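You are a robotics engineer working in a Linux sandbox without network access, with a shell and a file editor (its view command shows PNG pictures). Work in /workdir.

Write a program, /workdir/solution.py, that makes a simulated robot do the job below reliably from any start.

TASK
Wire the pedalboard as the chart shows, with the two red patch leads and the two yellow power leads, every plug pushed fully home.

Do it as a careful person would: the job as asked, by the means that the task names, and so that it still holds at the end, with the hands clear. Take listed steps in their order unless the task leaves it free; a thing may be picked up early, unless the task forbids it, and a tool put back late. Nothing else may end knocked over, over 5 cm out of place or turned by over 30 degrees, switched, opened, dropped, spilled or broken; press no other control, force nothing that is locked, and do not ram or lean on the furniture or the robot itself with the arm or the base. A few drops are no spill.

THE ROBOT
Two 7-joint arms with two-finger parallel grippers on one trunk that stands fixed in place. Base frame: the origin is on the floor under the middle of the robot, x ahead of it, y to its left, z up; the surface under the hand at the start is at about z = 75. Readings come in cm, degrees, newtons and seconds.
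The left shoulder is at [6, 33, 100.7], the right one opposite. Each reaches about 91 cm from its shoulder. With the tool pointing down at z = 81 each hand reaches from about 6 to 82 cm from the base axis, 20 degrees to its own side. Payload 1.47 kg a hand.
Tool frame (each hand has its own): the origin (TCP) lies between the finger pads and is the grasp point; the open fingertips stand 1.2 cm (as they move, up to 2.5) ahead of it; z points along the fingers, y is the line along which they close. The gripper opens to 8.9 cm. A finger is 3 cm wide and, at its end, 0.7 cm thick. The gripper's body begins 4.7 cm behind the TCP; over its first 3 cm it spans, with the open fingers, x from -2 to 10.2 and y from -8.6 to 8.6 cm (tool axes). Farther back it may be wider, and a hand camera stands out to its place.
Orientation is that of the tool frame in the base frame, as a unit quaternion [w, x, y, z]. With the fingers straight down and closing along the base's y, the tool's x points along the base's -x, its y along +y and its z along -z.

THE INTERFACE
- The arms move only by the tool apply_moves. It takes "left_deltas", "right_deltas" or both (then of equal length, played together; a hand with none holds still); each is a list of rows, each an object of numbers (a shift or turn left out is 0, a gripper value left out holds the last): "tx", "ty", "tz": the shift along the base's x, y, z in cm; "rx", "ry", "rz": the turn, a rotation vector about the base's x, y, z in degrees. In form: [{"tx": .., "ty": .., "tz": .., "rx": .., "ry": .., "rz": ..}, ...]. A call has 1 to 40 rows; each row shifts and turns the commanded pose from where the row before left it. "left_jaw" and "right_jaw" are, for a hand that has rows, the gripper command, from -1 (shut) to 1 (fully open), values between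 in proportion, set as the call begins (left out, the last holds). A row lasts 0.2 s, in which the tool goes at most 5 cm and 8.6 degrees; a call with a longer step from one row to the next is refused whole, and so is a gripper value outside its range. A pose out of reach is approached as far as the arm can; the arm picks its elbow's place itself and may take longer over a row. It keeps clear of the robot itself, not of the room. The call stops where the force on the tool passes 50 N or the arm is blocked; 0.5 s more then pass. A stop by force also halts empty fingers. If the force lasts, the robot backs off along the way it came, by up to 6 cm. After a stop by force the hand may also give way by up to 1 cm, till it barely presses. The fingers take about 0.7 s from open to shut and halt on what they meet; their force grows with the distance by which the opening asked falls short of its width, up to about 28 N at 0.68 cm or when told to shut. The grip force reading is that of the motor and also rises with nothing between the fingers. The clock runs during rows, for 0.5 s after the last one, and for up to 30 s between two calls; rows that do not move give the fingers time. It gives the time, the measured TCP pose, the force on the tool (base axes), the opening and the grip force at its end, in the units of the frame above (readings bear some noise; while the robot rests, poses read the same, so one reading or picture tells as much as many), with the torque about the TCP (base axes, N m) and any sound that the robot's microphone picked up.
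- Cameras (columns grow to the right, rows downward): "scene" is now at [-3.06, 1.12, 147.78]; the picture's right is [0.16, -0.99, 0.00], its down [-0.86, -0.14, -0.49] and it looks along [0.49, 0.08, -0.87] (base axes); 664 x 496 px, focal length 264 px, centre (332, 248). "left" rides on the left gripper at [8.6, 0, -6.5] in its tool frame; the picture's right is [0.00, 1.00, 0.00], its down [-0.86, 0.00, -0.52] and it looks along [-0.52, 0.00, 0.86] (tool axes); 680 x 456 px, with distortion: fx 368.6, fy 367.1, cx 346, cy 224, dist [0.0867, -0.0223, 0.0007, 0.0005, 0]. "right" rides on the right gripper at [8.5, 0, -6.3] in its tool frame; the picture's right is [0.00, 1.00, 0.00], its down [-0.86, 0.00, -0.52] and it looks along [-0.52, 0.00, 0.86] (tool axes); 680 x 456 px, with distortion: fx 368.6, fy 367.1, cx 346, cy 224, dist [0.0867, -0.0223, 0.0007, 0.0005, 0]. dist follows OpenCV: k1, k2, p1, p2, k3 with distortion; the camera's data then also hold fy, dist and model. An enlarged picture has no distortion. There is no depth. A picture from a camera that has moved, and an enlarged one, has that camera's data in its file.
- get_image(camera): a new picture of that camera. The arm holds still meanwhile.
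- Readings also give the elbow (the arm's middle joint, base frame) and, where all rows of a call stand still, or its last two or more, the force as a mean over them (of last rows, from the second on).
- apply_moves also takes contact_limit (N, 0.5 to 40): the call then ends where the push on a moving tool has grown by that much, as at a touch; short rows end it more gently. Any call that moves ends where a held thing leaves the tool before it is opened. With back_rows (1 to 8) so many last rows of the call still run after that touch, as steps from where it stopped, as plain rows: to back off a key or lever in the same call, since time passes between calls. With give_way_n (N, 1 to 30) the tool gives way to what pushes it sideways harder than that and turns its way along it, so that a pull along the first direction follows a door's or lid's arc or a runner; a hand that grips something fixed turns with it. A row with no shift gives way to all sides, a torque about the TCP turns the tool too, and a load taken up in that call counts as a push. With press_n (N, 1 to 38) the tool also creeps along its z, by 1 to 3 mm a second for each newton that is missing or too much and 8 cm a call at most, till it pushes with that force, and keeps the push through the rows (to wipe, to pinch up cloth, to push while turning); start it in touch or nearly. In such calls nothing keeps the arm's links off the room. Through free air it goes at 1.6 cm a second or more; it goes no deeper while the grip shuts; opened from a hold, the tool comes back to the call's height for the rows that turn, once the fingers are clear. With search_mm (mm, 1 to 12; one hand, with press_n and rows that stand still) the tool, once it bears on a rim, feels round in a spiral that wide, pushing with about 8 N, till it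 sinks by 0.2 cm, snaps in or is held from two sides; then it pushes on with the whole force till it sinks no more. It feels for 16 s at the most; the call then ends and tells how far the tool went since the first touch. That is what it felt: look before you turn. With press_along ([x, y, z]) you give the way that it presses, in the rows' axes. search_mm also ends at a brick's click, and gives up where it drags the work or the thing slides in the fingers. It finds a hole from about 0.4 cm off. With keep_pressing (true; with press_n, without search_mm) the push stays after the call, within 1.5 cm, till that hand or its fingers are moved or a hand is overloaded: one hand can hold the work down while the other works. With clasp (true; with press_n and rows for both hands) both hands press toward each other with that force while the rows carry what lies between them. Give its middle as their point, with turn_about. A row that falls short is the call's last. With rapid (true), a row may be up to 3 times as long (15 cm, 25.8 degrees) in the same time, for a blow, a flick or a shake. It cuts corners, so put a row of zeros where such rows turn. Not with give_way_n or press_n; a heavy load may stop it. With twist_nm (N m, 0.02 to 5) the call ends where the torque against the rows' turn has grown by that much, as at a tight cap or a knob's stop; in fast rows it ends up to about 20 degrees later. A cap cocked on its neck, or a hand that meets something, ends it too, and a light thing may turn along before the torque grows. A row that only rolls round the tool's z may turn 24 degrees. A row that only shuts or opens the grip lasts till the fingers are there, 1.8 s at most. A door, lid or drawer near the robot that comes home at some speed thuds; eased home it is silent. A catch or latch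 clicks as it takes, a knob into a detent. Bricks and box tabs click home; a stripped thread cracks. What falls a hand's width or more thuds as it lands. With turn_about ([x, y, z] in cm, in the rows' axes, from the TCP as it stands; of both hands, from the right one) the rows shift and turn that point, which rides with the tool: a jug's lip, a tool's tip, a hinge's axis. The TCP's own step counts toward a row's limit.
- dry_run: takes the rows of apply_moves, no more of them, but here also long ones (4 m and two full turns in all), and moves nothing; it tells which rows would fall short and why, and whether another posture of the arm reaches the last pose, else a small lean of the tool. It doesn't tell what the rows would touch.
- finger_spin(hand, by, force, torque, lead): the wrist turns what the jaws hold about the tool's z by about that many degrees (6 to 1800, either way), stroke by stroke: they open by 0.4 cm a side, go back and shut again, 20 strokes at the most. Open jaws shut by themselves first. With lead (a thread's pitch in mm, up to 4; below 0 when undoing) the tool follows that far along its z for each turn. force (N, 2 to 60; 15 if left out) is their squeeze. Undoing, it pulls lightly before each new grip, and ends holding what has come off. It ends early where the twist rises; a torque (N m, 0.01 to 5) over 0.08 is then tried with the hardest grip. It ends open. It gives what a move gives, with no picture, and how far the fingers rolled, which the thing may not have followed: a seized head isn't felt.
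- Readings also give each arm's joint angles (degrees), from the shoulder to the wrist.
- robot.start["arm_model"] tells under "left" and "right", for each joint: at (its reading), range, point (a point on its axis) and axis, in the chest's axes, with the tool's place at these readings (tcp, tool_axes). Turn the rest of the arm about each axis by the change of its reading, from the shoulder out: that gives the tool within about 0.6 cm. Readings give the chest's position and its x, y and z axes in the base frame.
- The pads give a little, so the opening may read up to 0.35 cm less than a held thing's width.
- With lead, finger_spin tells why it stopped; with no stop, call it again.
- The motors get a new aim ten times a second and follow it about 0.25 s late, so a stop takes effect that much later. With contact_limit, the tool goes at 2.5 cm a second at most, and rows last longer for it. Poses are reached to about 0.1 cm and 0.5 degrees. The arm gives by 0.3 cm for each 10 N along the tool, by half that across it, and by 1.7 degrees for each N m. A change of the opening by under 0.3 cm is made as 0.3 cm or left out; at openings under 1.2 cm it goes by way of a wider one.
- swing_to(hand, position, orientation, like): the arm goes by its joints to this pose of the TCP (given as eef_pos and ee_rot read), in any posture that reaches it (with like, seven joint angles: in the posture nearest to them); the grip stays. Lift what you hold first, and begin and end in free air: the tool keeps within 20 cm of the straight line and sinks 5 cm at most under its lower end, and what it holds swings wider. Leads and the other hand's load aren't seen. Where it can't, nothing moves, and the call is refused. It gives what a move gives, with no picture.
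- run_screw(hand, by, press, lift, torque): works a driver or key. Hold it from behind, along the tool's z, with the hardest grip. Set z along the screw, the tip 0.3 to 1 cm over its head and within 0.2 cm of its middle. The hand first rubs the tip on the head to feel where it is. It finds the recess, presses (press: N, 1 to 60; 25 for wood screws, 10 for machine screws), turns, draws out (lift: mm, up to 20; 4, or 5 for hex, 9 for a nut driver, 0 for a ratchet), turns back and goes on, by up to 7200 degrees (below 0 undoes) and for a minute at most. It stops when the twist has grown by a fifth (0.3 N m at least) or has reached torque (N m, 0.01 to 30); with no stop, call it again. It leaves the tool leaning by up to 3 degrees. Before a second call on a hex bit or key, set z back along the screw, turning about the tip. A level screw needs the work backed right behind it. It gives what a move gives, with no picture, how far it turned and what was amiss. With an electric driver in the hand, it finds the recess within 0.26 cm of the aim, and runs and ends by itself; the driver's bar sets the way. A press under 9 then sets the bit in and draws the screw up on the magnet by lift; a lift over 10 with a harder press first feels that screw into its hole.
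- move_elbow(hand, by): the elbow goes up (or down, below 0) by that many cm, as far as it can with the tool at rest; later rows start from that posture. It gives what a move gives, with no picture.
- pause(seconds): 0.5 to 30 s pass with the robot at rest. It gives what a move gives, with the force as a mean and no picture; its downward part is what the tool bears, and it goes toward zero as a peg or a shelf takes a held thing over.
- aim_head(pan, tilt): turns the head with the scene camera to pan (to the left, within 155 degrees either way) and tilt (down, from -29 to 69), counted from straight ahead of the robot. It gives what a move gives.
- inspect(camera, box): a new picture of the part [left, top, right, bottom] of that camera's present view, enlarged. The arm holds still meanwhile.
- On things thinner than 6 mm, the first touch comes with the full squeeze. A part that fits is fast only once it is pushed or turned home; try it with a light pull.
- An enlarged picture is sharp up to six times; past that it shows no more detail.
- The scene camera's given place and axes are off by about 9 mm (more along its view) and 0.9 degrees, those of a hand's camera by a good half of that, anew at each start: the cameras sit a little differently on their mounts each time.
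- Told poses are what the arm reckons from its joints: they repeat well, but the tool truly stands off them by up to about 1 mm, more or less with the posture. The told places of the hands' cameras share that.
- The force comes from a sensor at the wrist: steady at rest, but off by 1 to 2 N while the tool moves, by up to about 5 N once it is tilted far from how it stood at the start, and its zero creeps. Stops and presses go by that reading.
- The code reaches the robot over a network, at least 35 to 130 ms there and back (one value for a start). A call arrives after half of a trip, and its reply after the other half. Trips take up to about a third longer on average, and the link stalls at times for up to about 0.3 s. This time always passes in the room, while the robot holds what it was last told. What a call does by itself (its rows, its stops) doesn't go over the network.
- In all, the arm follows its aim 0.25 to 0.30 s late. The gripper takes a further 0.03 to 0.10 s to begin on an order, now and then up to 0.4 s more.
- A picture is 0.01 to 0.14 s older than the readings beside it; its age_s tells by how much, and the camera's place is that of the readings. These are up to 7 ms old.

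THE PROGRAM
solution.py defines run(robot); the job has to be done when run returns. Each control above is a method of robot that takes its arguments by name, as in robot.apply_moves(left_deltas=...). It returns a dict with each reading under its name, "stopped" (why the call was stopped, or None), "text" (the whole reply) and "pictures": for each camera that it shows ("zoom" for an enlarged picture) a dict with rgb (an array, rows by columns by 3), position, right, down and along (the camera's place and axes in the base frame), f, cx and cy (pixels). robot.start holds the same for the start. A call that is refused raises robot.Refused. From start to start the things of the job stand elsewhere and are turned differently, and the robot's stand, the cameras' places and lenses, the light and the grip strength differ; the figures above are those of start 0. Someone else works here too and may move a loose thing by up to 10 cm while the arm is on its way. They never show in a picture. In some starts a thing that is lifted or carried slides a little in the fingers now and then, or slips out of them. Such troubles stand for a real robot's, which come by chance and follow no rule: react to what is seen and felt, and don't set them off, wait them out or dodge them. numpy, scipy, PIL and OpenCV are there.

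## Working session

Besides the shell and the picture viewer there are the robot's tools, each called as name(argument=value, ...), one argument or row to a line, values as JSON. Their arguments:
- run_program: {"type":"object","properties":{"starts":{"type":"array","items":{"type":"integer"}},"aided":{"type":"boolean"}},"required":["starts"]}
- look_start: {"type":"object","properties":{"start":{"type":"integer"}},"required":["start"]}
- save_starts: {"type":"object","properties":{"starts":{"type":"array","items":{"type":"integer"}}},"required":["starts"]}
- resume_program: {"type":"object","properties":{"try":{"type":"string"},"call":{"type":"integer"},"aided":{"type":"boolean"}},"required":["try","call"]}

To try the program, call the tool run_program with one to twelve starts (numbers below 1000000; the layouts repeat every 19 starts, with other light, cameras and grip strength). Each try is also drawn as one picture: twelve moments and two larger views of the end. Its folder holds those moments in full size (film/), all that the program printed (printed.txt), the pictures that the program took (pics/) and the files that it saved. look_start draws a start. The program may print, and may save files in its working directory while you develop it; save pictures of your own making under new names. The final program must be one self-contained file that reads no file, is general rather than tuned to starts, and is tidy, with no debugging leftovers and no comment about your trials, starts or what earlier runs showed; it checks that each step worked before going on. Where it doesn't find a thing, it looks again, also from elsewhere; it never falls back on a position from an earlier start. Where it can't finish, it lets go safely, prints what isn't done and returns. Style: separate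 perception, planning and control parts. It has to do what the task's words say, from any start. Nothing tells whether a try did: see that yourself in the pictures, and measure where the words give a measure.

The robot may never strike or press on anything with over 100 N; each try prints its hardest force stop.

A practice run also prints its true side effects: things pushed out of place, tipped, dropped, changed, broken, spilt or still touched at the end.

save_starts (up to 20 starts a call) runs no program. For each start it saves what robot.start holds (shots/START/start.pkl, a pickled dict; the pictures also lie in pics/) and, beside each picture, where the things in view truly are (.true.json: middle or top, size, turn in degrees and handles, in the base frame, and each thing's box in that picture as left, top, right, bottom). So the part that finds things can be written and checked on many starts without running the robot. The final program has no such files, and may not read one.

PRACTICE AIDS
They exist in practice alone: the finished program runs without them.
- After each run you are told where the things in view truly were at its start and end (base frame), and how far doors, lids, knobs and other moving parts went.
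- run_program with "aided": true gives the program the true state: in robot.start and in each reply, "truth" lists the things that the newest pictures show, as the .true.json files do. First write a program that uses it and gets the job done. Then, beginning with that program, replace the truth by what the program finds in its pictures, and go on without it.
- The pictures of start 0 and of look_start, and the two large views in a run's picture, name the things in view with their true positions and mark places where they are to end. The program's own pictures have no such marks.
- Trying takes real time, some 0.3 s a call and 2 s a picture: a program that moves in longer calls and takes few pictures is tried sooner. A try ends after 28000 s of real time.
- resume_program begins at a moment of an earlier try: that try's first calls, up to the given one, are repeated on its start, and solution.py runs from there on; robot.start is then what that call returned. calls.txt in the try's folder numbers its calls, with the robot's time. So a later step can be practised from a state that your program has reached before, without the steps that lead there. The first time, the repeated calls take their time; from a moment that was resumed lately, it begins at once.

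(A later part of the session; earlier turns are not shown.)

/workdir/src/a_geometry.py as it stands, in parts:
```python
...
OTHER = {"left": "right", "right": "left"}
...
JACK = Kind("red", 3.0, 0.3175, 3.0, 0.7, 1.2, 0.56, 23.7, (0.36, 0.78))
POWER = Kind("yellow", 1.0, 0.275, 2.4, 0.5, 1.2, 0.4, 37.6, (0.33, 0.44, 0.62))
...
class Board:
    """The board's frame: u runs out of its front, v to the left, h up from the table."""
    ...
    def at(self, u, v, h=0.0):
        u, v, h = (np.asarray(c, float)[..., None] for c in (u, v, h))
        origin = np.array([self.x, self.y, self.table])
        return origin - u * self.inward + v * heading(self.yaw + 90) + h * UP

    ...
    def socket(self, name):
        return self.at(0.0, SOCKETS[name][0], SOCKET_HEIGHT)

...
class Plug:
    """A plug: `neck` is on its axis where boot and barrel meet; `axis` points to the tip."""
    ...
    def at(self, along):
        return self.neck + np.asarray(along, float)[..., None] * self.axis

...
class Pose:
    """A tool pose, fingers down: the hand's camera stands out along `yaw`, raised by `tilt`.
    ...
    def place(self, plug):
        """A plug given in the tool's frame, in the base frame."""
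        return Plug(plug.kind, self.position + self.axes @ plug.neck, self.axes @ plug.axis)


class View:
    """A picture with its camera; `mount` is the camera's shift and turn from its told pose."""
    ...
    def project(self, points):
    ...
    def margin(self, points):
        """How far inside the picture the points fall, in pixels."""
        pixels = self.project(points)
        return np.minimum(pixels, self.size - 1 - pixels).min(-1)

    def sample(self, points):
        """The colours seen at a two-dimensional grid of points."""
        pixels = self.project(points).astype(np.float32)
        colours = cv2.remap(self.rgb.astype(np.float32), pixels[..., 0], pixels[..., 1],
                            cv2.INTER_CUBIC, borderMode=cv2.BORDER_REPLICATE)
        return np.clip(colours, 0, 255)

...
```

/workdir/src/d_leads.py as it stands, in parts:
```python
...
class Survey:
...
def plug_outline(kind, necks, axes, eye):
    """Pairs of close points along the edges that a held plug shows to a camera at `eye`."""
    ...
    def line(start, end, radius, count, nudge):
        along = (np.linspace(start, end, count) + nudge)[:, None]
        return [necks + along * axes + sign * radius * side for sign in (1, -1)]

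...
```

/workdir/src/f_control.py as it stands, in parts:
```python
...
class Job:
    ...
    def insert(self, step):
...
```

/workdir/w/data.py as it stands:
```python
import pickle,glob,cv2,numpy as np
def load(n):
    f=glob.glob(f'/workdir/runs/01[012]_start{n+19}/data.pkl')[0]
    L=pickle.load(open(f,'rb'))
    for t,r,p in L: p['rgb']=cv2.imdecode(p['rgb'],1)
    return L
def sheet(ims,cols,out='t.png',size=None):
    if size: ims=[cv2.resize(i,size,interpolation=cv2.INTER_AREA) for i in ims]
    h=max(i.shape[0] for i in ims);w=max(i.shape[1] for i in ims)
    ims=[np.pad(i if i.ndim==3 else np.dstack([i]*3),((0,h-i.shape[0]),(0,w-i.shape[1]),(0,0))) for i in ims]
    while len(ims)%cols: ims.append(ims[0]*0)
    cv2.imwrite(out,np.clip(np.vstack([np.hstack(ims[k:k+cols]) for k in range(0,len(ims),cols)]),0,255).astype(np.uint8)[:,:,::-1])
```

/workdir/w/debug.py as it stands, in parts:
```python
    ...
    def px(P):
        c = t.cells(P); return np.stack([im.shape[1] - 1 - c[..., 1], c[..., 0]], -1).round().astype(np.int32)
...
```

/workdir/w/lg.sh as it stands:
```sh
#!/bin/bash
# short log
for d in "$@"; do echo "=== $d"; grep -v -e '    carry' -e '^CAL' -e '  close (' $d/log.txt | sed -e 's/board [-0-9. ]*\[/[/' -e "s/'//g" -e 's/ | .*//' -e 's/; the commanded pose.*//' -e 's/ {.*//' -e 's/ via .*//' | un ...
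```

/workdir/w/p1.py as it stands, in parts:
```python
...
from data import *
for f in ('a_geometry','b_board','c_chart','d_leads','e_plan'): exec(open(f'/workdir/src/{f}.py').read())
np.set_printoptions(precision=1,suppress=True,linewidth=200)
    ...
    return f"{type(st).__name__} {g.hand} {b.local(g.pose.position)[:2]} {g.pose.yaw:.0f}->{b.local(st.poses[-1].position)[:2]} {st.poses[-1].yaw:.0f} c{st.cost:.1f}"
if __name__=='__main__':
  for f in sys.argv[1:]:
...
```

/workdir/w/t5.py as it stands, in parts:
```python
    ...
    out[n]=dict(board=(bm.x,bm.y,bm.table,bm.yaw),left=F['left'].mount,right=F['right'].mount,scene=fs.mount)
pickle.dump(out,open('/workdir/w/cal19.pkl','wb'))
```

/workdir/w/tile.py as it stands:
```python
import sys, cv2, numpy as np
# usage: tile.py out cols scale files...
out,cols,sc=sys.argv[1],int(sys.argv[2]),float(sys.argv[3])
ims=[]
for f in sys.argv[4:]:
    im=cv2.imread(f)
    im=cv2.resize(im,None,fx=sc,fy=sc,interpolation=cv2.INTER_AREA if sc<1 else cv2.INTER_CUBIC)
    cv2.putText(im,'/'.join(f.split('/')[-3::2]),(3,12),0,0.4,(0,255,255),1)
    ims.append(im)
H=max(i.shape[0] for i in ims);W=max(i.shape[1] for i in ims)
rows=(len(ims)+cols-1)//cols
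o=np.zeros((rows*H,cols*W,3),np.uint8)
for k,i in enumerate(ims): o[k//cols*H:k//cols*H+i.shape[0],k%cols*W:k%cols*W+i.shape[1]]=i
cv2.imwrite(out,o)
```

```bash
cd /workdir && w/lg.sh runs/015_start{57,61,64,66,68} | grep -v -e '  dry' -e '  push True' -e held | cut -c1-160; python3 w/tile.py w/t.png 4 0.42 runs/015_start58/sv0[1-4].jpg runs/015_start59/sv0[2357].jpg runs/015_start62/sv0[1-4].jpg runs/015_start63/sv0[2-5].jpg runs/015_start65/sv0[2356].jpg
```

```text
=== runs/015_start57
VARIANT [2]
SURVEY 1 call 38 t 69.7 [r:(10.2,13.6,-91)-(4.1,13.5,-92), r:(11.4,-5.0,75)-(5.6,-6.8,74), y:(15.7,5.8,92)-(21.7,5.9,92), y:(19.5,22.4,-88)-(13.5,22.8,-89)]
INSERT (11.4,-5.0,75) -> delay IN left yaw 78->3 open 2.8 cost 2.4
SURVEY 2 call 78 t 130.7 [r:delay IN-(9.9,1.7,102), r:(10.2,13.5,-91)-(4.1,13.5,-92), y:(15.7,5.8,91)-(21.7,5.9,92), y:(19.5,22.4,-88)-(13.5,22.8,-89)]
INSERT (9.9,1.7,102) -> chorus OUT right yaw 106->3 open 2.8 cost 0.1
SURVEY 3 call 116 t 187.3 [r:chorus OUT-delay IN, r:(10.2,13.6,-91)-(4.2,13.5,-91), y:(15.7,5.8,91)-(21.7,5.9,92), y:(13.5,22.8,-89)-(19.5,22.4,-88)]
INSERT (10.2,13.6,-91) -> fuzz OUT right yaw -87->3 open 2.8 cost 2.5
SURVEY 4 call 156 t 243.2 [r:fuzz OUT-(9.0,11.1,-97), r:chorus OUT-delay IN, y:(15.7,5.8,91)-(21.7,5.9,92), y:(19.5,22.4,-88)-(13.5,22.8,-88)]
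INSERT (9.0,11.1,-97) -> chorus IN left yaw -94->3 open 2.8 cost 0.1
SURVEY 5 call 193 t 298.8 [r:fuzz OUT-chorus IN, r:chorus OUT-delay IN, y:(15.7,5.8,91)-(21.7,5.9,92), y:(19.5,22.4,-88)-(13.5,22.8,-89)]
INSERT (21.7,5.9,92) -> delay DC right yaw 96->3 open 2.4 cost 1.3
SURVEY 6 call 225 t 345.8 [r:fuzz OUT-chorus IN, r:chorus OUT-delay IN, y:delay DC-(15.2,5.7,101), y:(19.5,22.4,-88)-(13.5,22.8,-89)]
INSERT (15.2,5.7,101) -> supply 12V right yaw 105->3 open 2.4 cost 1.7
  [231] ["stopped in row 7 (right hand): the force on the tool changed by as much as was asked
  TROUBLE 231 right hand: stopped in row 7 (right hand): the force on the tool changed by as much as was asked
SURVEY 7 call 236 t 366.8 [r:fuzz OUT-chorus IN, r:chorus OUT-delay IN, y:delay DC-(15.2,5.7,102), y:(19.5,22.4,-88)-(13.5,22.8,-89)]
INSERT (15.2,5.7,102) -> supply 12V right yaw 105->3 open 2.4 cost 1.7
  [243] ["stopped in row 7 (right hand): the force on the tool changed by as much as was asked
  TROUBLE 243 right hand: stopped in row 7 (right hand): the force on the tool changed by as much as was asked
SURVEY 8 call 248 t 388.7 [r:fuzz OUT-chorus IN, r:chorus OUT-delay IN, y:delay DC-(15.2,5.7,101), y:(13.5,22.8,-89)-(19.5,22.4,-88)]
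INSERT (15.2,5.7,101) -> supply 12V left yaw 105->3 open 2.4 cost 6.3
SURVEY 9 call 279 t 441.6 [r:fuzz OUT-chorus IN, r:chorus OUT-delay IN, y:delay DC-supply 12V, y:(19.5,22.4,-88)-(13.6,22.9,-93)]
INSERT (13.6,22.9,-93) -> chorus DC left yaw -90->3 open 2.4 cost 3.0
  [288] ["stopped in row 7 (left hand): the force on the tool changed by as much as was asked
  TROUBLE 288 left hand: stopped in row 7 (left hand): the force on the tool changed by as much as was asked
SURVEY 10 call 293 t 463.5 [r:fuzz OUT-chorus IN, r:chorus OUT-delay IN, y:delay DC-supply 12V, y:(13.5,22.9,-88)-(19.5,22.4,-88)]
INSERT (13.5,22.9,-88) -> chorus DC right yaw -84->3 open 2.4 cost 3.2
SURVEY 11 call 326 t 510.0 [r:fuzz OUT-chorus IN, r:chorus OUT-delay IN, y:chorus DC-(8.3,17.4,68), y:delay DC-supply 12V]
INSERT (8.3,17.4,68) -> supply 9V right yaw 72->3 open 2.4 cost 4.2
SURVEY 12 call 359 t 576.9 [r:fuzz OUT-chorus IN, r:chorus OUT-delay IN, y:chorus DC-supply 9V, y:delay DC-supply 12V]
END real 635 s
=== runs/015_start61
VARIANT [0]
SURVEY 1 call 38 t 70.0 [r:(4.3,-11.3,96)-(10.3,-12.0,96), r:(12.3,14.9,-84)-(6.3,15.8,-84), y:(21.2,5.7,-83)-(15.3,6.8,-83), y:(11.0,3.8,91)-(5.1,3.7,90)]
INSERT (12.3,14.9,-84) -> fuzz OUT left yaw -87->-3 open 2.8 cost 0.3
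SURVEY 2 call 75 t 130.3 [r:fuzz OUT-(11.9,28.2,71), r:(4.4,-11.3,96)-(10.3,-12.0,96), y:(21.2,5.7,-82)-(15.3,6.8,-83), y:(11.0,3.8,92)-(5.1,3.7,90)]
INSERT (11.9,28.2,71) -> chorus IN left yaw 68->-3 open 2.8 cost 1.2
SURVEY 3 call 118 t 195.5 [r:fuzz OUT-chorus IN, r:(4.3,-11.3,96)-(10.3,-12.0,96), y:(15.3,6.8,-83)-(21.2,5.7,-84), y:(11.0,3.8,91)-(5.1,3.7,90)]
TOW right [  9.68 -17.31   2.62] yaw 87 -> [ 15.75 -18.46   2.62] cost 3.4
SURVEY 4 call 131 t 224.8 [r:fuzz OUT-chorus IN, r:(15.9,-13.0,96)-(6.5,-13.5,69), y:(15.3,6.8,-83)-(21.2,5.7,-83), y:(5.1,3.7,87)-(10.8,3.3,69)]
INSERT (15.9,-13.0,96) -> delay IN right yaw 92->-3 open 2.2 cost 3.6
SURVEY 5 call 172 t 284.1 [r:fuzz OUT-chorus IN, r:delay IN-(12.5,-14.7,-56), y:(21.2,5.7,-84)-(15.3,6.8,-83), y:(5.1,3.7,86)-(10.8,3.4,69)]
TOW left [15.74 -5.23  2.62] yaw -95 -> [14.42  1.46  2.62] cost 12.7
SURVEY 6 call 185 t 312.3 [r:fuzz OUT-chorus IN, r:delay IN-(13.4,-13.5,-79), y:(21.2,5.7,-83)-(15.3,6.8,-83)]
INSERT (13.4,-13.5,-79) -> chorus OUT left yaw -83->-3 open 2.8 cost 1.1
SURVEY 7 call 224 t 374.1 [r:fuzz OUT-chorus IN, r:chorus OUT-delay IN, y:(15.3,6.8,-83)-(21.2,5.7,-83)]
INSERT (21.2,5.7,-83) -> supply 12V right yaw -87->-3 open 2.4 cost 2.2
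SURVEY 8 call 254 t 418.2 [r:fuzz OUT-chorus IN, r:chorus OUT-delay IN, y:supply 12V-(7.0,-5.9,32)]
INSERT (7.0,-5.9,32) -> delay DC left yaw -151->-183 open 2.4 cost 4.5
SURVEY 9 call 289 t 474.6 [r:fuzz OUT-chorus IN, r:chorus OUT-delay IN, y:delay DC-supply 12V]
END real 501 s
=== runs/015_start64
VARIANT [0]
SURVEY 1 call 38 t 68.3 [r:(10.2,-11.6,104)-(4.4,-10.4,104), r:(6.4,12.1,-100)-(12.3,13.0,-100), y:(21.9,4.1,-99)-(16.0,3.3,-99), y:(21.6,-9.6,76)-(15.8,-11.3,7
INSERT (10.2,-11.6,104) -> delay IN right yaw 100->-4 open 2.8 cost 0.6
SURVEY 2 call 75 t 126.2 [r:delay IN-(11.7,-15.0,-70), r:(6.4,12.1,-100)-(12.3,13.0,-100), y:(21.9,4.1,-99)-(16.0,3.3,-99), y:(21.6,-9.6,76)-(15.8,-11.2,76)]
INSERT (11.7,-15.0,-70) -> chorus OUT left yaw -75->-4 open 2.8 cost 1.2
SURVEY 3 call 114 t 186.9 [r:chorus OUT-delay IN, r:(6.4,12.1,-100)-(12.3,13.0,-99), y:(21.9,4.1,-99)-(16.0,3.3,-99), y:(21.6,-9.6,76)-(15.8,-11.3,76)]
INSERT (6.4,12.1,-100) -> fuzz OUT left yaw -104->-4 open 2.8 cost 2.4
  [121] ["stopped in row 6 (left hand): the force on the tool changed by as much as was asked
  TROUBLE 121 left hand: stopped in row 6 (left hand): the force on the tool changed by as much as was asked
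SURVEY 4 call 126 t 208.0 [r:chorus OUT-delay IN, r:(6.4,12.1,-100)-(12.3,13.0,-99), y:(21.9,4.1,-99)-(16.0,3.3,-99), y:(15.8,-11.3,76)-(21.6,-9.6,76)]
INSERT (12.3,13.0,-99) -> fuzz OUT left yaw -104->-4 open 2.2 cost 3.0
SURVEY 5 call 166 t 265.9 [r:fuzz OUT-(11.0,26.0,59), r:chorus OUT-delay IN, y:(16.0,3.3,-99)-(21.9,4.1,-99), y:(15.8,-11.3,76)-(21.6,-9.6,76)]
INSERT (11.0,26.0,59) -> chorus IN left yaw 54->-4 open 2.8 cost 1.1
SURVEY 6 call 202 t 321.0 [r:fuzz OUT-chorus IN, r:chorus OUT-delay IN, y:(15.8,-11.3,76)-(21.6,-9.6,75), y:(19.2,4.0,-109)-(20.8,4.2,-98)]
INSERT (21.6,-9.6,75) -> delay DC right yaw 71->-4 open 2.4 cost 1.1
SURVEY 7 call 234 t 364.1 [r:fuzz OUT-chorus IN, r:chorus OUT-delay IN, y:delay DC-(8.7,-11.8,-15), y:(19.2,4.0,-108)-(20.8,4.2,-98)]
INSERT (8.7,-11.8,-15) -> supply 12V right yaw 160->175 open 2.4 cost 4.4
SURVEY 8 call 265 t 418.4 [r:fuzz OUT-chorus IN, r:chorus OUT-delay IN, y:delay DC-supply 12V, y:(19.3,4.0,-109)-(20.9,4.2,-99)]
TOW right [20.4   9.98  2.62] yaw 88 -> [23.45 10.83  2.62] cost 3.3
SURVEY 9 call 277 t 446.0 [r:fuzz OUT-chorus IN, r:chorus OUT-delay IN, y:delay DC-supply 12V, y:(24.7,5.4,-93)-(20.2,4.6,-99)]
INSERT (24.7,5.4,-93) -> supply 9V right yaw -98->-4 open 2.4 cost 3.0
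SURVEY 10 call 309 t 491.7 [r:fuzz OUT-chorus IN, r:chorus OUT-delay IN, y:delay DC-supply 12V, y:supply 9V-(16.0,-29.0,-125)]
INSERT (16.0,-29.0,-125) -> chorus DC left yaw -130->-4 open 2.4 cost 2.4
SURVEY 11 call 339 t 553.5 [r:fuzz OUT-chorus IN, r:chorus OUT-delay IN, y:chorus DC-supply 9V, y:delay DC-supply 12V]
END real 644 s
=== runs/015_start66
VARIANT [1]
SURVEY 1 call 38 t 69.3 [r:(9.3,15.3,-97)-(3.3,14.7,-96), r:(9.2,-2.7,96)-(3.1,-2.2,94), y:(16.1,-13.6,112)-(10.5,-11.6,112), y:(20.2,15.7,-64)-(14.9,18.6,-65)]
INSERT (9.3,15.3,-97) -> fuzz OUT left yaw -98->0 open 2.8 cost 0.2
SURVEY 2 call 73 t 128.6 [r:fuzz OUT-(12.5,28.4,78), r:(9.1,-2.7,96)-(3.1,-2.2,94), y:(16.1,-13.6,112)-(10.5,-11.6,112), y:(16.8,17.8,-51)-(25.2,33.7,80)]
INSERT (12.5,28.4,78) -> chorus IN left yaw 77->0 open 2.8 cost 1.3
SURVEY 3 call 112 t 189.2 [r:fuzz OUT-chorus IN, r:(9.1,-2.7,96)-(3.1,-2.2,94), y:(16.1,-13.6,112)-(10.5,-11.6,112), y:(15.0,18.5,-67)-(16.9,17.8,-46)]
INSERT (9.1,-2.7,96) -> delay IN right yaw 95->0 open 2.8 cost 0.2
SURVEY 4 call 152 t 246.5 [r:fuzz OUT-chorus IN, r:delay IN-(12.1,-14.5,-69), y:(16.1,-13.6,112)-(10.5,-11.6,112), y:(15.0,18.5,-67)-(16.9,17.8,-47)]
INSERT (12.1,-14.5,-69) -> chorus OUT right yaw -70->0 open 2.2 cost 3.1
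SURVEY 5 call 194 t 308.9 [r:fuzz OUT-chorus IN, r:chorus OUT-delay IN, y:(16.1,-13.6,112)-(10.5,-11.6,112), y:(15.0,18.5,-67)-(16.9,17.8,-47)]
INSERT (16.1,-13.6,112) -> delay DC right yaw 111->0 open 2.4 cost 0.8
SURVEY 6 call 225 t 355.5 [r:fuzz OUT-chorus IN, r:chorus OUT-delay IN, y:delay DC-(8.7,0.1,81), y:(15.0,18.5,-67)-(16.9,17.8,-47)]
TOW right [ 9.4  -3.55  2.62] yaw 73 -> [15.83 -5.72  2.62] cost 4.7
SURVEY 7 call 238 t 382.4 [r:fuzz OUT-chorus IN, r:chorus OUT-delay IN, y:delay DC-(14.7,-1.3,115), y:(15.0,18.5,-67)-(16.9,17.8,-47)]
INSERT (14.7,-1.3,115) -> supply 12V right yaw 114->0 open 2.4 cost 1.3
  close None
  TROUBLE 241 the plug isnt where it was seen
SURVEY 8 call 246 t 396.9 [r:fuzz OUT-chorus IN, r:chorus OUT-delay IN, y:delay DC-(12.2,-0.8,103), y:(15.0,18.5,-67)-(16.9,17.8,-47)]
INSERT (12.2,-0.8,103) -> supply 12V right yaw 102->0 open 1.8 cost 3.0
SURVEY 9 call 274 t 458.7 [r:fuzz OUT-chorus IN, r:chorus OUT-delay IN, y:delay DC-supply 12V, y:(15.0,18.5,-67)-(16.9,17.8,-46)]
TOW left [19.79 20.66  2.62] yaw -33 -> [22.84 21.29  2.62] cost 2.5
SURVEY 10 call 287 t 483.4 [r:fuzz OUT-chorus IN, r:chorus OUT-delay IN, y:delay DC-supply 12V]
END real 588 s
=== runs/015_start68
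VARIANT [1]
SURVEY 1 call 38 t 69.3 [r:(11.0,12.7,-99)-(5.0,11.9,-101), r:(12.5,-4.2,75)-(6.6,-6.0,74), y:(12.5,19.9,-116)-(18.0,22.5,-117), y:(22.3,3.1,58)-(17.4,-0.3,57)]
INSERT (11.0,12.7,-99) -> fuzz OUT left yaw -93->6 open 2.8 cost 0.3
SURVEY 2 call 75 t 127.8 [r:fuzz OUT-(12.0,26.2,67), r:(12.5,-4.2,74)-(6.7,-6.0,74), y:(18.0,22.5,-117)-(12.6,20.0,-115), y:(22.3,3.1,58)-(17.4,-0.3,58)]
TOW left [13.1  23.33  2.62] yaw -106 -> [13.5   6.48  2.62] cost 5.8
SURVEY 3 call 88 t 160.5 [r:fuzz OUT-(11.4,21.3,38), r:(12.5,-4.2,74)-(6.7,-5.9,74), y:(22.3,3.1,59)-(17.4,-0.4,58), y:(16.0,22.5,-130)-(17.7,22.8,-117)]
INSERT (11.4,21.3,38) -> chorus IN left yaw 44->6 open 2.8 cost 1.8
  [94] ["stopped in row 5 (left hand): the force on the tool changed by as much as was asked
  TROUBLE 94 left hand: stopped in row 5 (left hand): the force on the tool changed by as much as was asked
SURVEY 4 call 99 t 177.0 [r:fuzz OUT-(9.5,20.2,23), r:(12.5,-4.2,75)-(6.6,-5.9,75), y:(13.3,23.1,-105)-(20.3,30.5,-173), y:(22.3,3.1,58)-(17.4,-0.3,57)]
INSERT (9.5,20.2,23) -> chorus IN left yaw -149->-173 open 2.8 cost 4.3
SURVEY 5 call 145 t 245.2 [r:fuzz OUT-chorus IN, r:(12.6,-4.2,74)-(6.7,-6.0,74), y:(13.4,23.1,-106)-(20.4,30.5,-174), y:(22.4,3.0,58)-(17.5,-0.4,57)]
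INSERT (12.6,-4.2,74) -> delay IN right yaw 80->6 open 2.8 cost 0.3
SURVEY 6 call 183 t 305.6 [r:fuzz OUT-chorus IN, r:delay IN-(12.1,-14.8,-71), y:(22.4,3.1,58)-(17.5,-0.4,57), y:(13.4,23.1,-106)-(20.4,30.5,-174)]
INSERT (12.1,-14.8,-71) -> chorus OUT right yaw -65->6 open 2.8 cost 1.2
SURVEY 7 call 222 t 365.4 [r:fuzz OUT-chorus IN, r:chorus OUT-delay IN, y:(22.4,3.1,58)-(17.5,-0.4,57), y:(13.4,23.1,-105)-(20.4,30.5,-174)]
INSERT (22.4,3.1,58) -> delay DC right yaw 64->6 open 2.4 cost 1.3
SURVEY 8 call 255 t 412.4 [r:fuzz OUT-chorus IN, r:chorus OUT-delay IN, y:delay DC-(14.8,0.4,114), y:(13.4,23.1,-106)-(20.4,30.5,-174)]
INSERT (14.8,0.4,114) -> supply 12V right yaw 120->6 open 2.4 cost 1.4
SURVEY 9 call 287 t 472.1 [r:fuzz OUT-chorus IN, r:chorus OUT-delay IN, y:delay DC-supply 12V, y:(13.4,23.0,-105)-(20.4,30.5,-174)]
INSERT (20.4,30.5,-174) -> chorus DC left yaw -168->6 open 2.4 cost 2.8
SURVEY 10 call 318 t 520.2 [r:fuzz OUT-chorus IN, r:chorus OUT-delay IN, y:chorus DC-(12.0,15.3,90), y:delay DC-supply 12V]
INSERT (12.0,15.3,90) -> supply 9V right yaw 96->6 open 2.4 cost 2.5
SURVEY 11 call 349 t 585.1 [r:fuzz OUT-chorus IN, r:chorus OUT-delay IN, y:chorus DC-supply 9V, y:delay DC-supply 12V]
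END real 712 s
```

View /workdir/w/t.png

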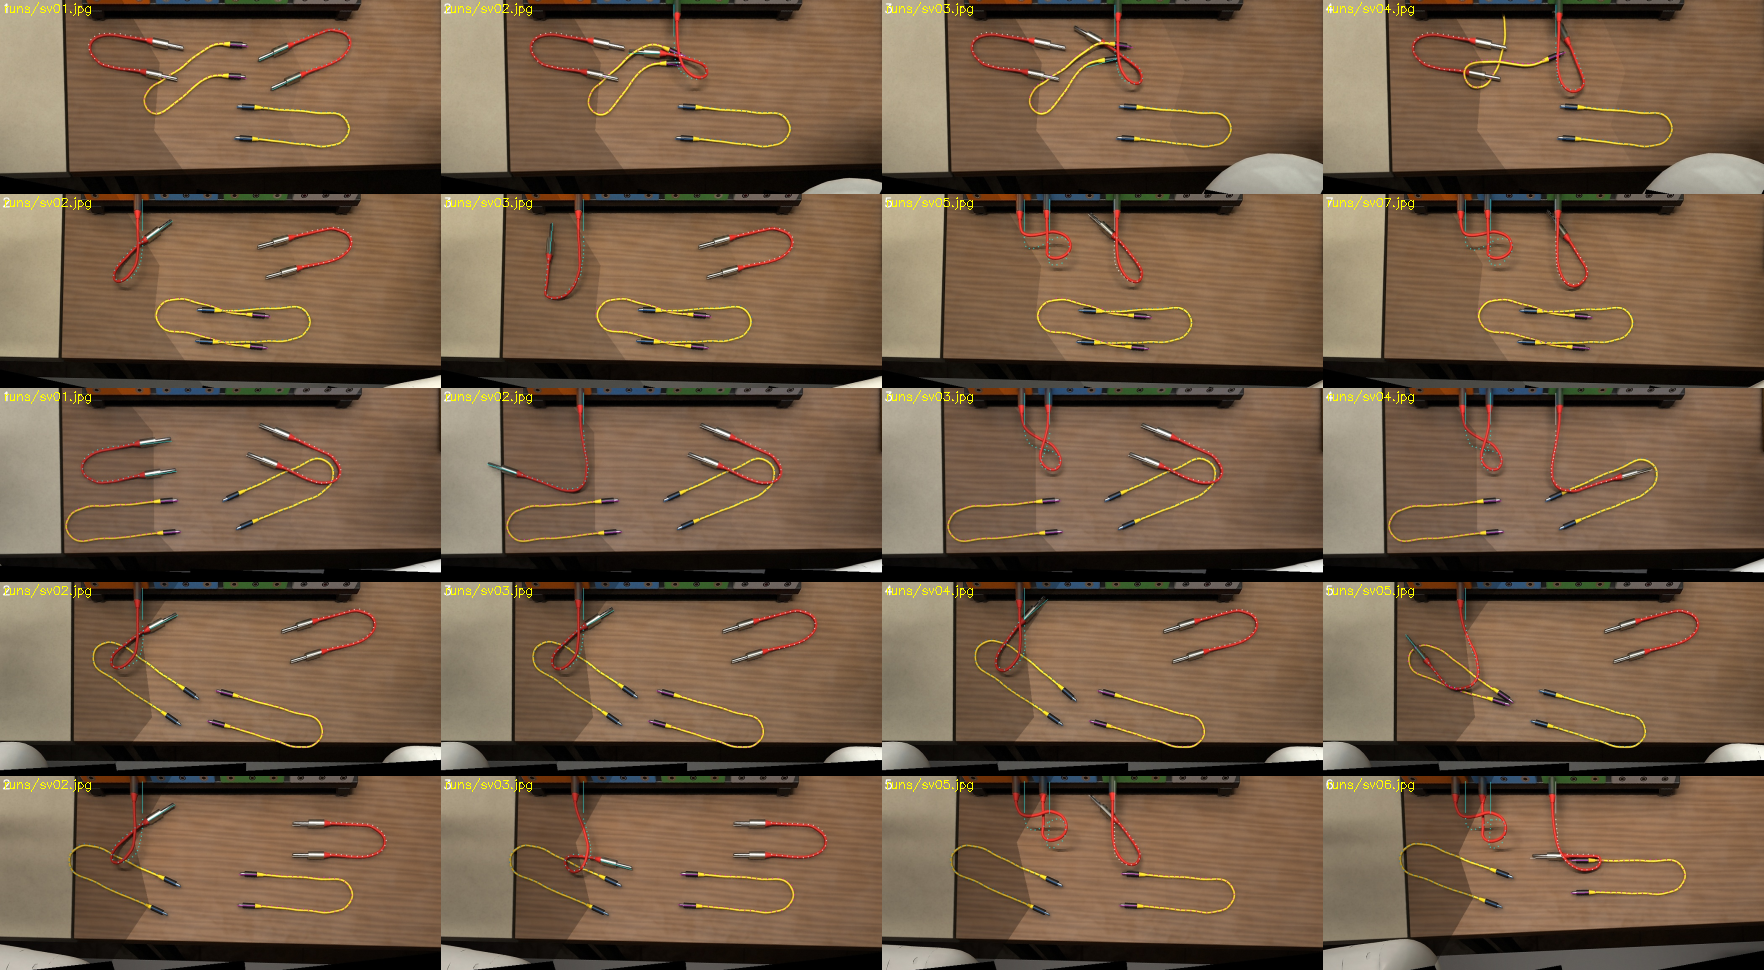

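```bash
cd /workdir/w && cat > lay.py <<'E'
import sys,time; sys.path.insert(0,'/workdir/w')
from data import *
for f in ('a_geometry','b_board','c_chart','d_leads'): exec(open(f'/workdir/src/{f}.py').read())
C=pickle.load(open('/workdir/w/cal19.pkl','rb'))
def layout(n):
    L=load(n);b=Board(*C[n]['board']);V=[View(p,C[n]['scene']) for t,r,p in L if t=='tile']
    return V,b
def plan_view(V,b,step=.16):
    u,v=np.arange(-3,30,step),np.arange(40,-38,-step);P=b.at(u[:,None],v[None],.45)
    im=np.zeros(P.shape,np.float32);best=np.zeros(P.shape[:2])
    for x in V:
        m=x.margin(P);c=x.sample(P);c*=105/max(np.median(c[m>0]),40);im[m>best]=c[m>best];best=np.maximum(best,m)
    return np.clip(im,0,255).astype(np.uint8),lambda u,v:(int((40-v)/step),int((u+3)/step))
if __name__=='__main__':
  ims=[]
  for n in range(19):
    if n not in C: continue
    V,b=layout(n);im,px=plan_view(V,b)
    for v0,c in ((14.8,1),(10,1),(2.4,-1),(-2.4,-1)): cv2.line(im,px(12.2,v0+c*12.3),px(10.3,v0+c*18),(0,255,255),1)
    cv2.putText(im,str(n),(5,25),0,.9,(255,255,255),2);ims.append(im)
  sheet(ims,4)
E
python3 lay.py; ls ../runs/015_start60/pics; python3 tile.py t2.png 2 0.7 ../runs/015_start6[07]/pics/*scene.png 2>&1 | tail -1; python3 tile.py t2.png 3 0.7 $(ls ../runs/015_start60/pics/*scene.png | head -2) $(ls ../runs/015_start67/pics/*scene.png | sed -n 2p)
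```

```text
000_left.json
000_left.png
000_right.json
000_right.png
000_scene.json
000_scene.png
004_scene.json
004_scene.png
005_scene.json
005_scene.png
007_scene.json
007_scene.png
009_scene.json
009_scene.png
011_scene.json
011_scene.png
013_scene.json
013_scene.png
015_scene.json
015_scene.png
```

View /workdir/w/t.png

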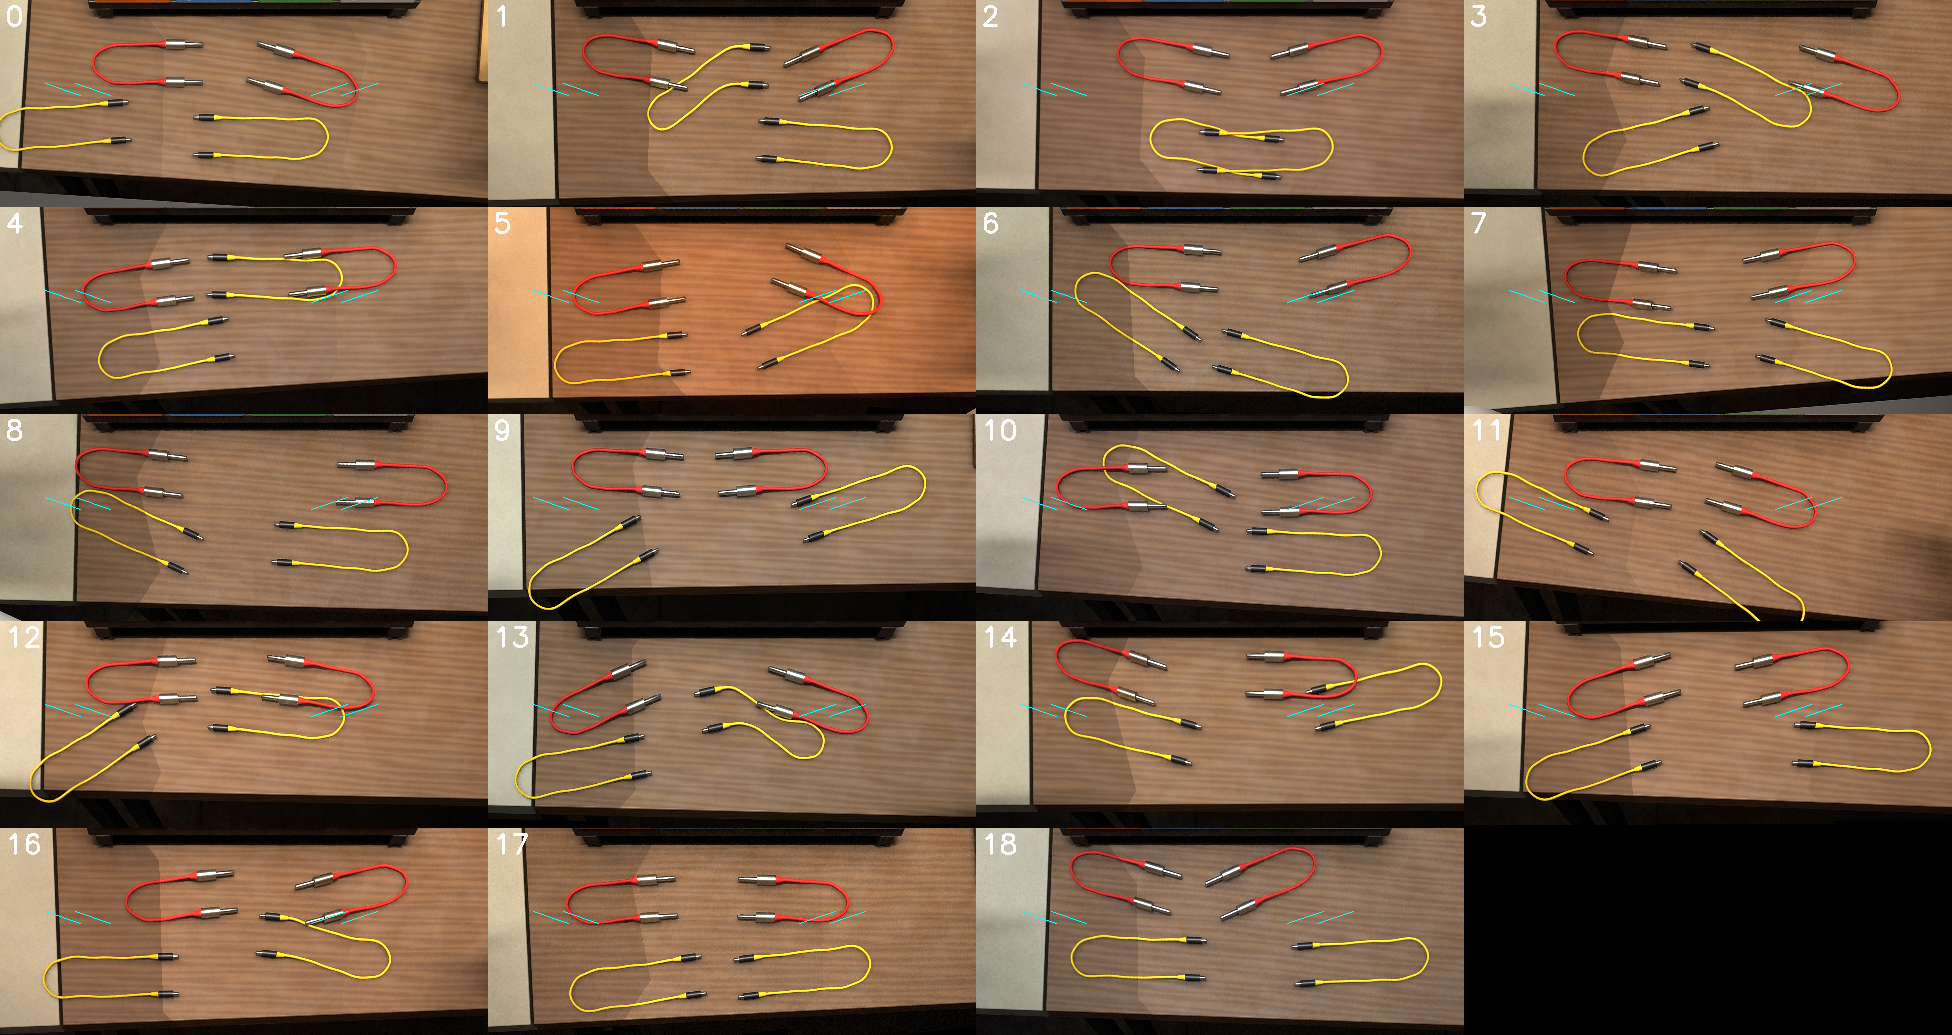

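View /workdir/w/t2.png

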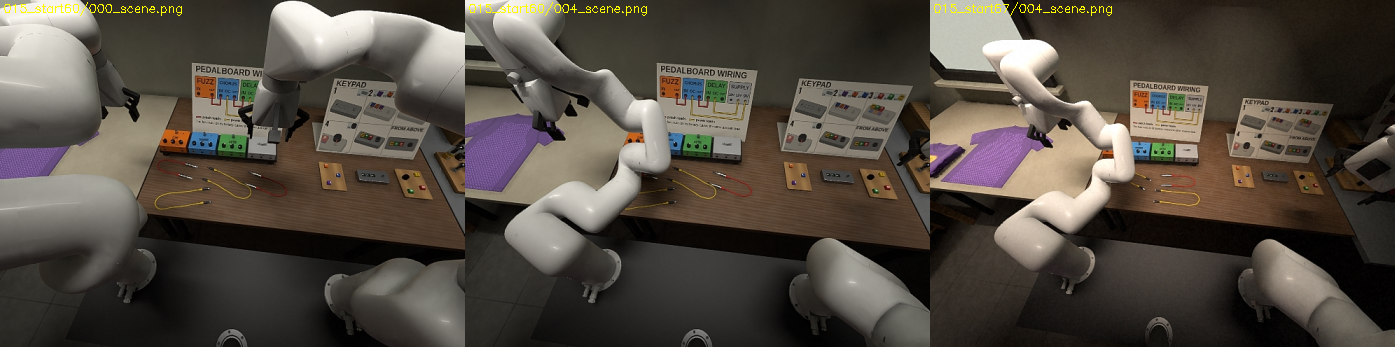

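```bash
cd /workdir; sed -n 156,166p runs/015_start62/calls.txt | cut -c1-260; ls runs/015_start62/film; grep -h carry runs/015_start58/log.txt | head -12; python3 - <<'E'
import pickle
d=pickle.load(open('shots/0/start.pkl','rb'))
for h in ('left','right'):
    print(h,[ (j['range']) for j in d['arm_model'][h]['joints']] if 'joints' in d['arm_model'][h] else d['arm_model'][h].keys())
E
cat w/kin.py | head -60
```

```text
156 239.0 s dry_run
157 245.2 s apply_moves
158 246.1 s apply_moves
159 249.1 s apply_moves
160 251.1 s apply_moves
161 252.7 s apply_moves
162 256.8 s apply_moves
163 258.2 s apply_moves
164 265.2 s apply_moves
165 265.2 s inspect
166 265.3 s inspect
00_0s.png
01_14s.png
02_41s.png
03_68s.png
04_85s.png
05_106s.png
06_120s.png
07_151s.png
08_180s.png
09_213s.png
10_251s.png
11_266s.png
    carry 46 truth-prior [ 0.33 -0.01 -0.02] tilt 90 yaw -0 1.37
    carry 47 truth-prior [ 0.25 -0.03  0.01] tilt 90 yaw 0 1.37
    carry 48 truth-prior [ 0.17  0.04 -0.05] tilt 94 yaw -1 1.32
    carry 49 truth-prior [ 0.25  0.04 -0.05] tilt 94 yaw -1 1.32
    carry 52 truth-prior [ 0.21 -0.   -0.06] tilt 94 yaw -1 1.32
    carry 53 truth-prior [ 0.2   0.   -0.05] tilt 94 yaw -1 1.32
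    carry 54 truth-prior [ 0.22  0.01 -0.05] tilt 94 yaw -1 1.32
    carry 74 truth-prior [0.21 0.07 0.14] tilt 90 yaw 1 1.32
    carry 77 truth-prior [0.2  0.   0.12] tilt 89 yaw 0 1.32
    carry 95 truth-prior [ 0.23 -0.02  0.13] tilt 90 yaw 0 2.4
left dict_keys(['at', 'range', 'point', 'axis', 'slides', 'tcp', 'tool_axes'])
right dict_keys(['at', 'range', 'point', 'axis', 'slides', 'tcp', 'tool_axes'])
import numpy as np, pickle
from scipy.spatial.transform import Rotation as Rot
d=pickle.load(open('../shots/0/start.pkl','rb'))
for h in ('left','right'):
    m=d['arm_model'][h]
    pts=np.array(m['point']);print(h,[round(np.linalg.norm(pts[i]-pts[i+1]),2) for i in range(6)],np.linalg.norm(pts[6]-m['tcp']))
```

View /workdir/runs/015_start62/film.png

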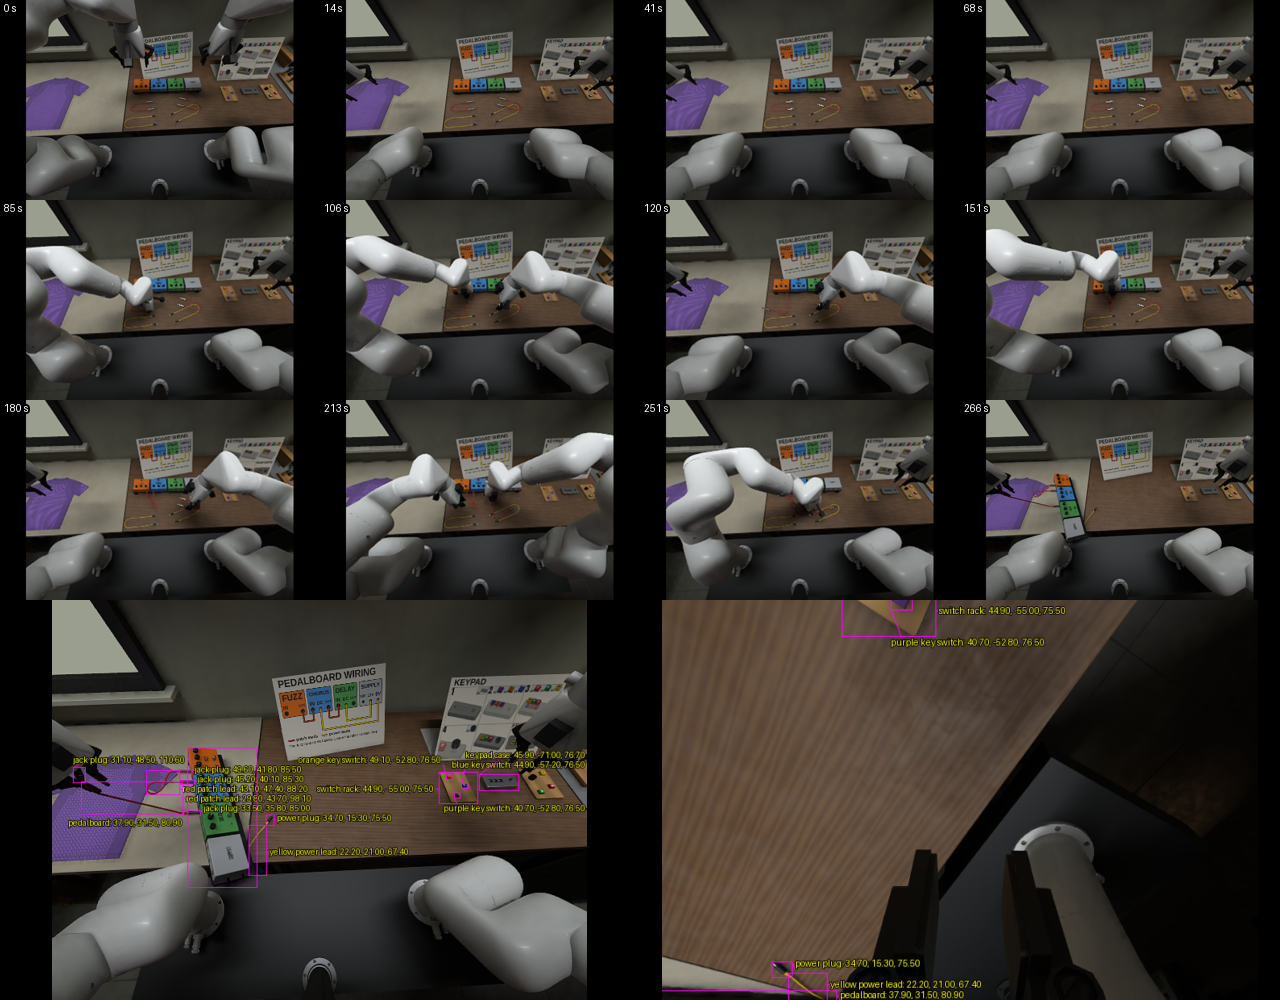

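```bash
cd /workdir/w && cat > h2.py <<'E'
import sys,time,glob,pickle; sys.path.insert(0,'/workdir/w')
from data import sheet
for f in ('a_geometry','b_board','c_chart','d_leads'): exec(open(f'/workdir/src/{f}.py').read())
np.set_printoptions(precision=2,suppress=True,linewidth=200)
def loadh(f):
    d=pickle.load(open(f,'rb'))
    for k in ('pic','side'): d[k]['rgb']=cv2.imdecode(d[k]['rgb'],1)
    pose=Pose(*d['pose']);k=JACK if d['e'][0]=='red' else POWER;h=d['hand']
    return View(d['pic'],d['mounts'][h]),View(d['side'],d['mounts'][OTHER[h]]),pose,Plug(k,*d['e'][1:3]),Board(*d['board']),d
if __name__=='__main__':
  ims=[]
  for f in sys.argv[1:]:
    own,v,pose,e,b,d=loadh(f)
    im=np.clip(255*(v.rgb/255.)**.7,0,255).astype(np.uint8)
    w=pose.place(e);pts=v.project(plug_outline(e.kind,w.neck[None],w.axis[None],v.position)[0])[0]
    for x in list(pts)+[v.project(b.socket(d['socket']))]: cv2.circle(im,tuple(int(round(c)) for c in x),2,(0,255,0),-1)
    ims.append(im)
  sheet(ims,3,size=(600,402))
E
python3 h2.py ../runs/015_start57/held0{1,2,5,7}.pkl ../runs/015_start64/held0{6,8}.pkl ../runs/015_start58/held01.pkl ../runs/015_start59/held02.pkl ../runs/015_start68/held08.pkl
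```

```text
(no output)
```

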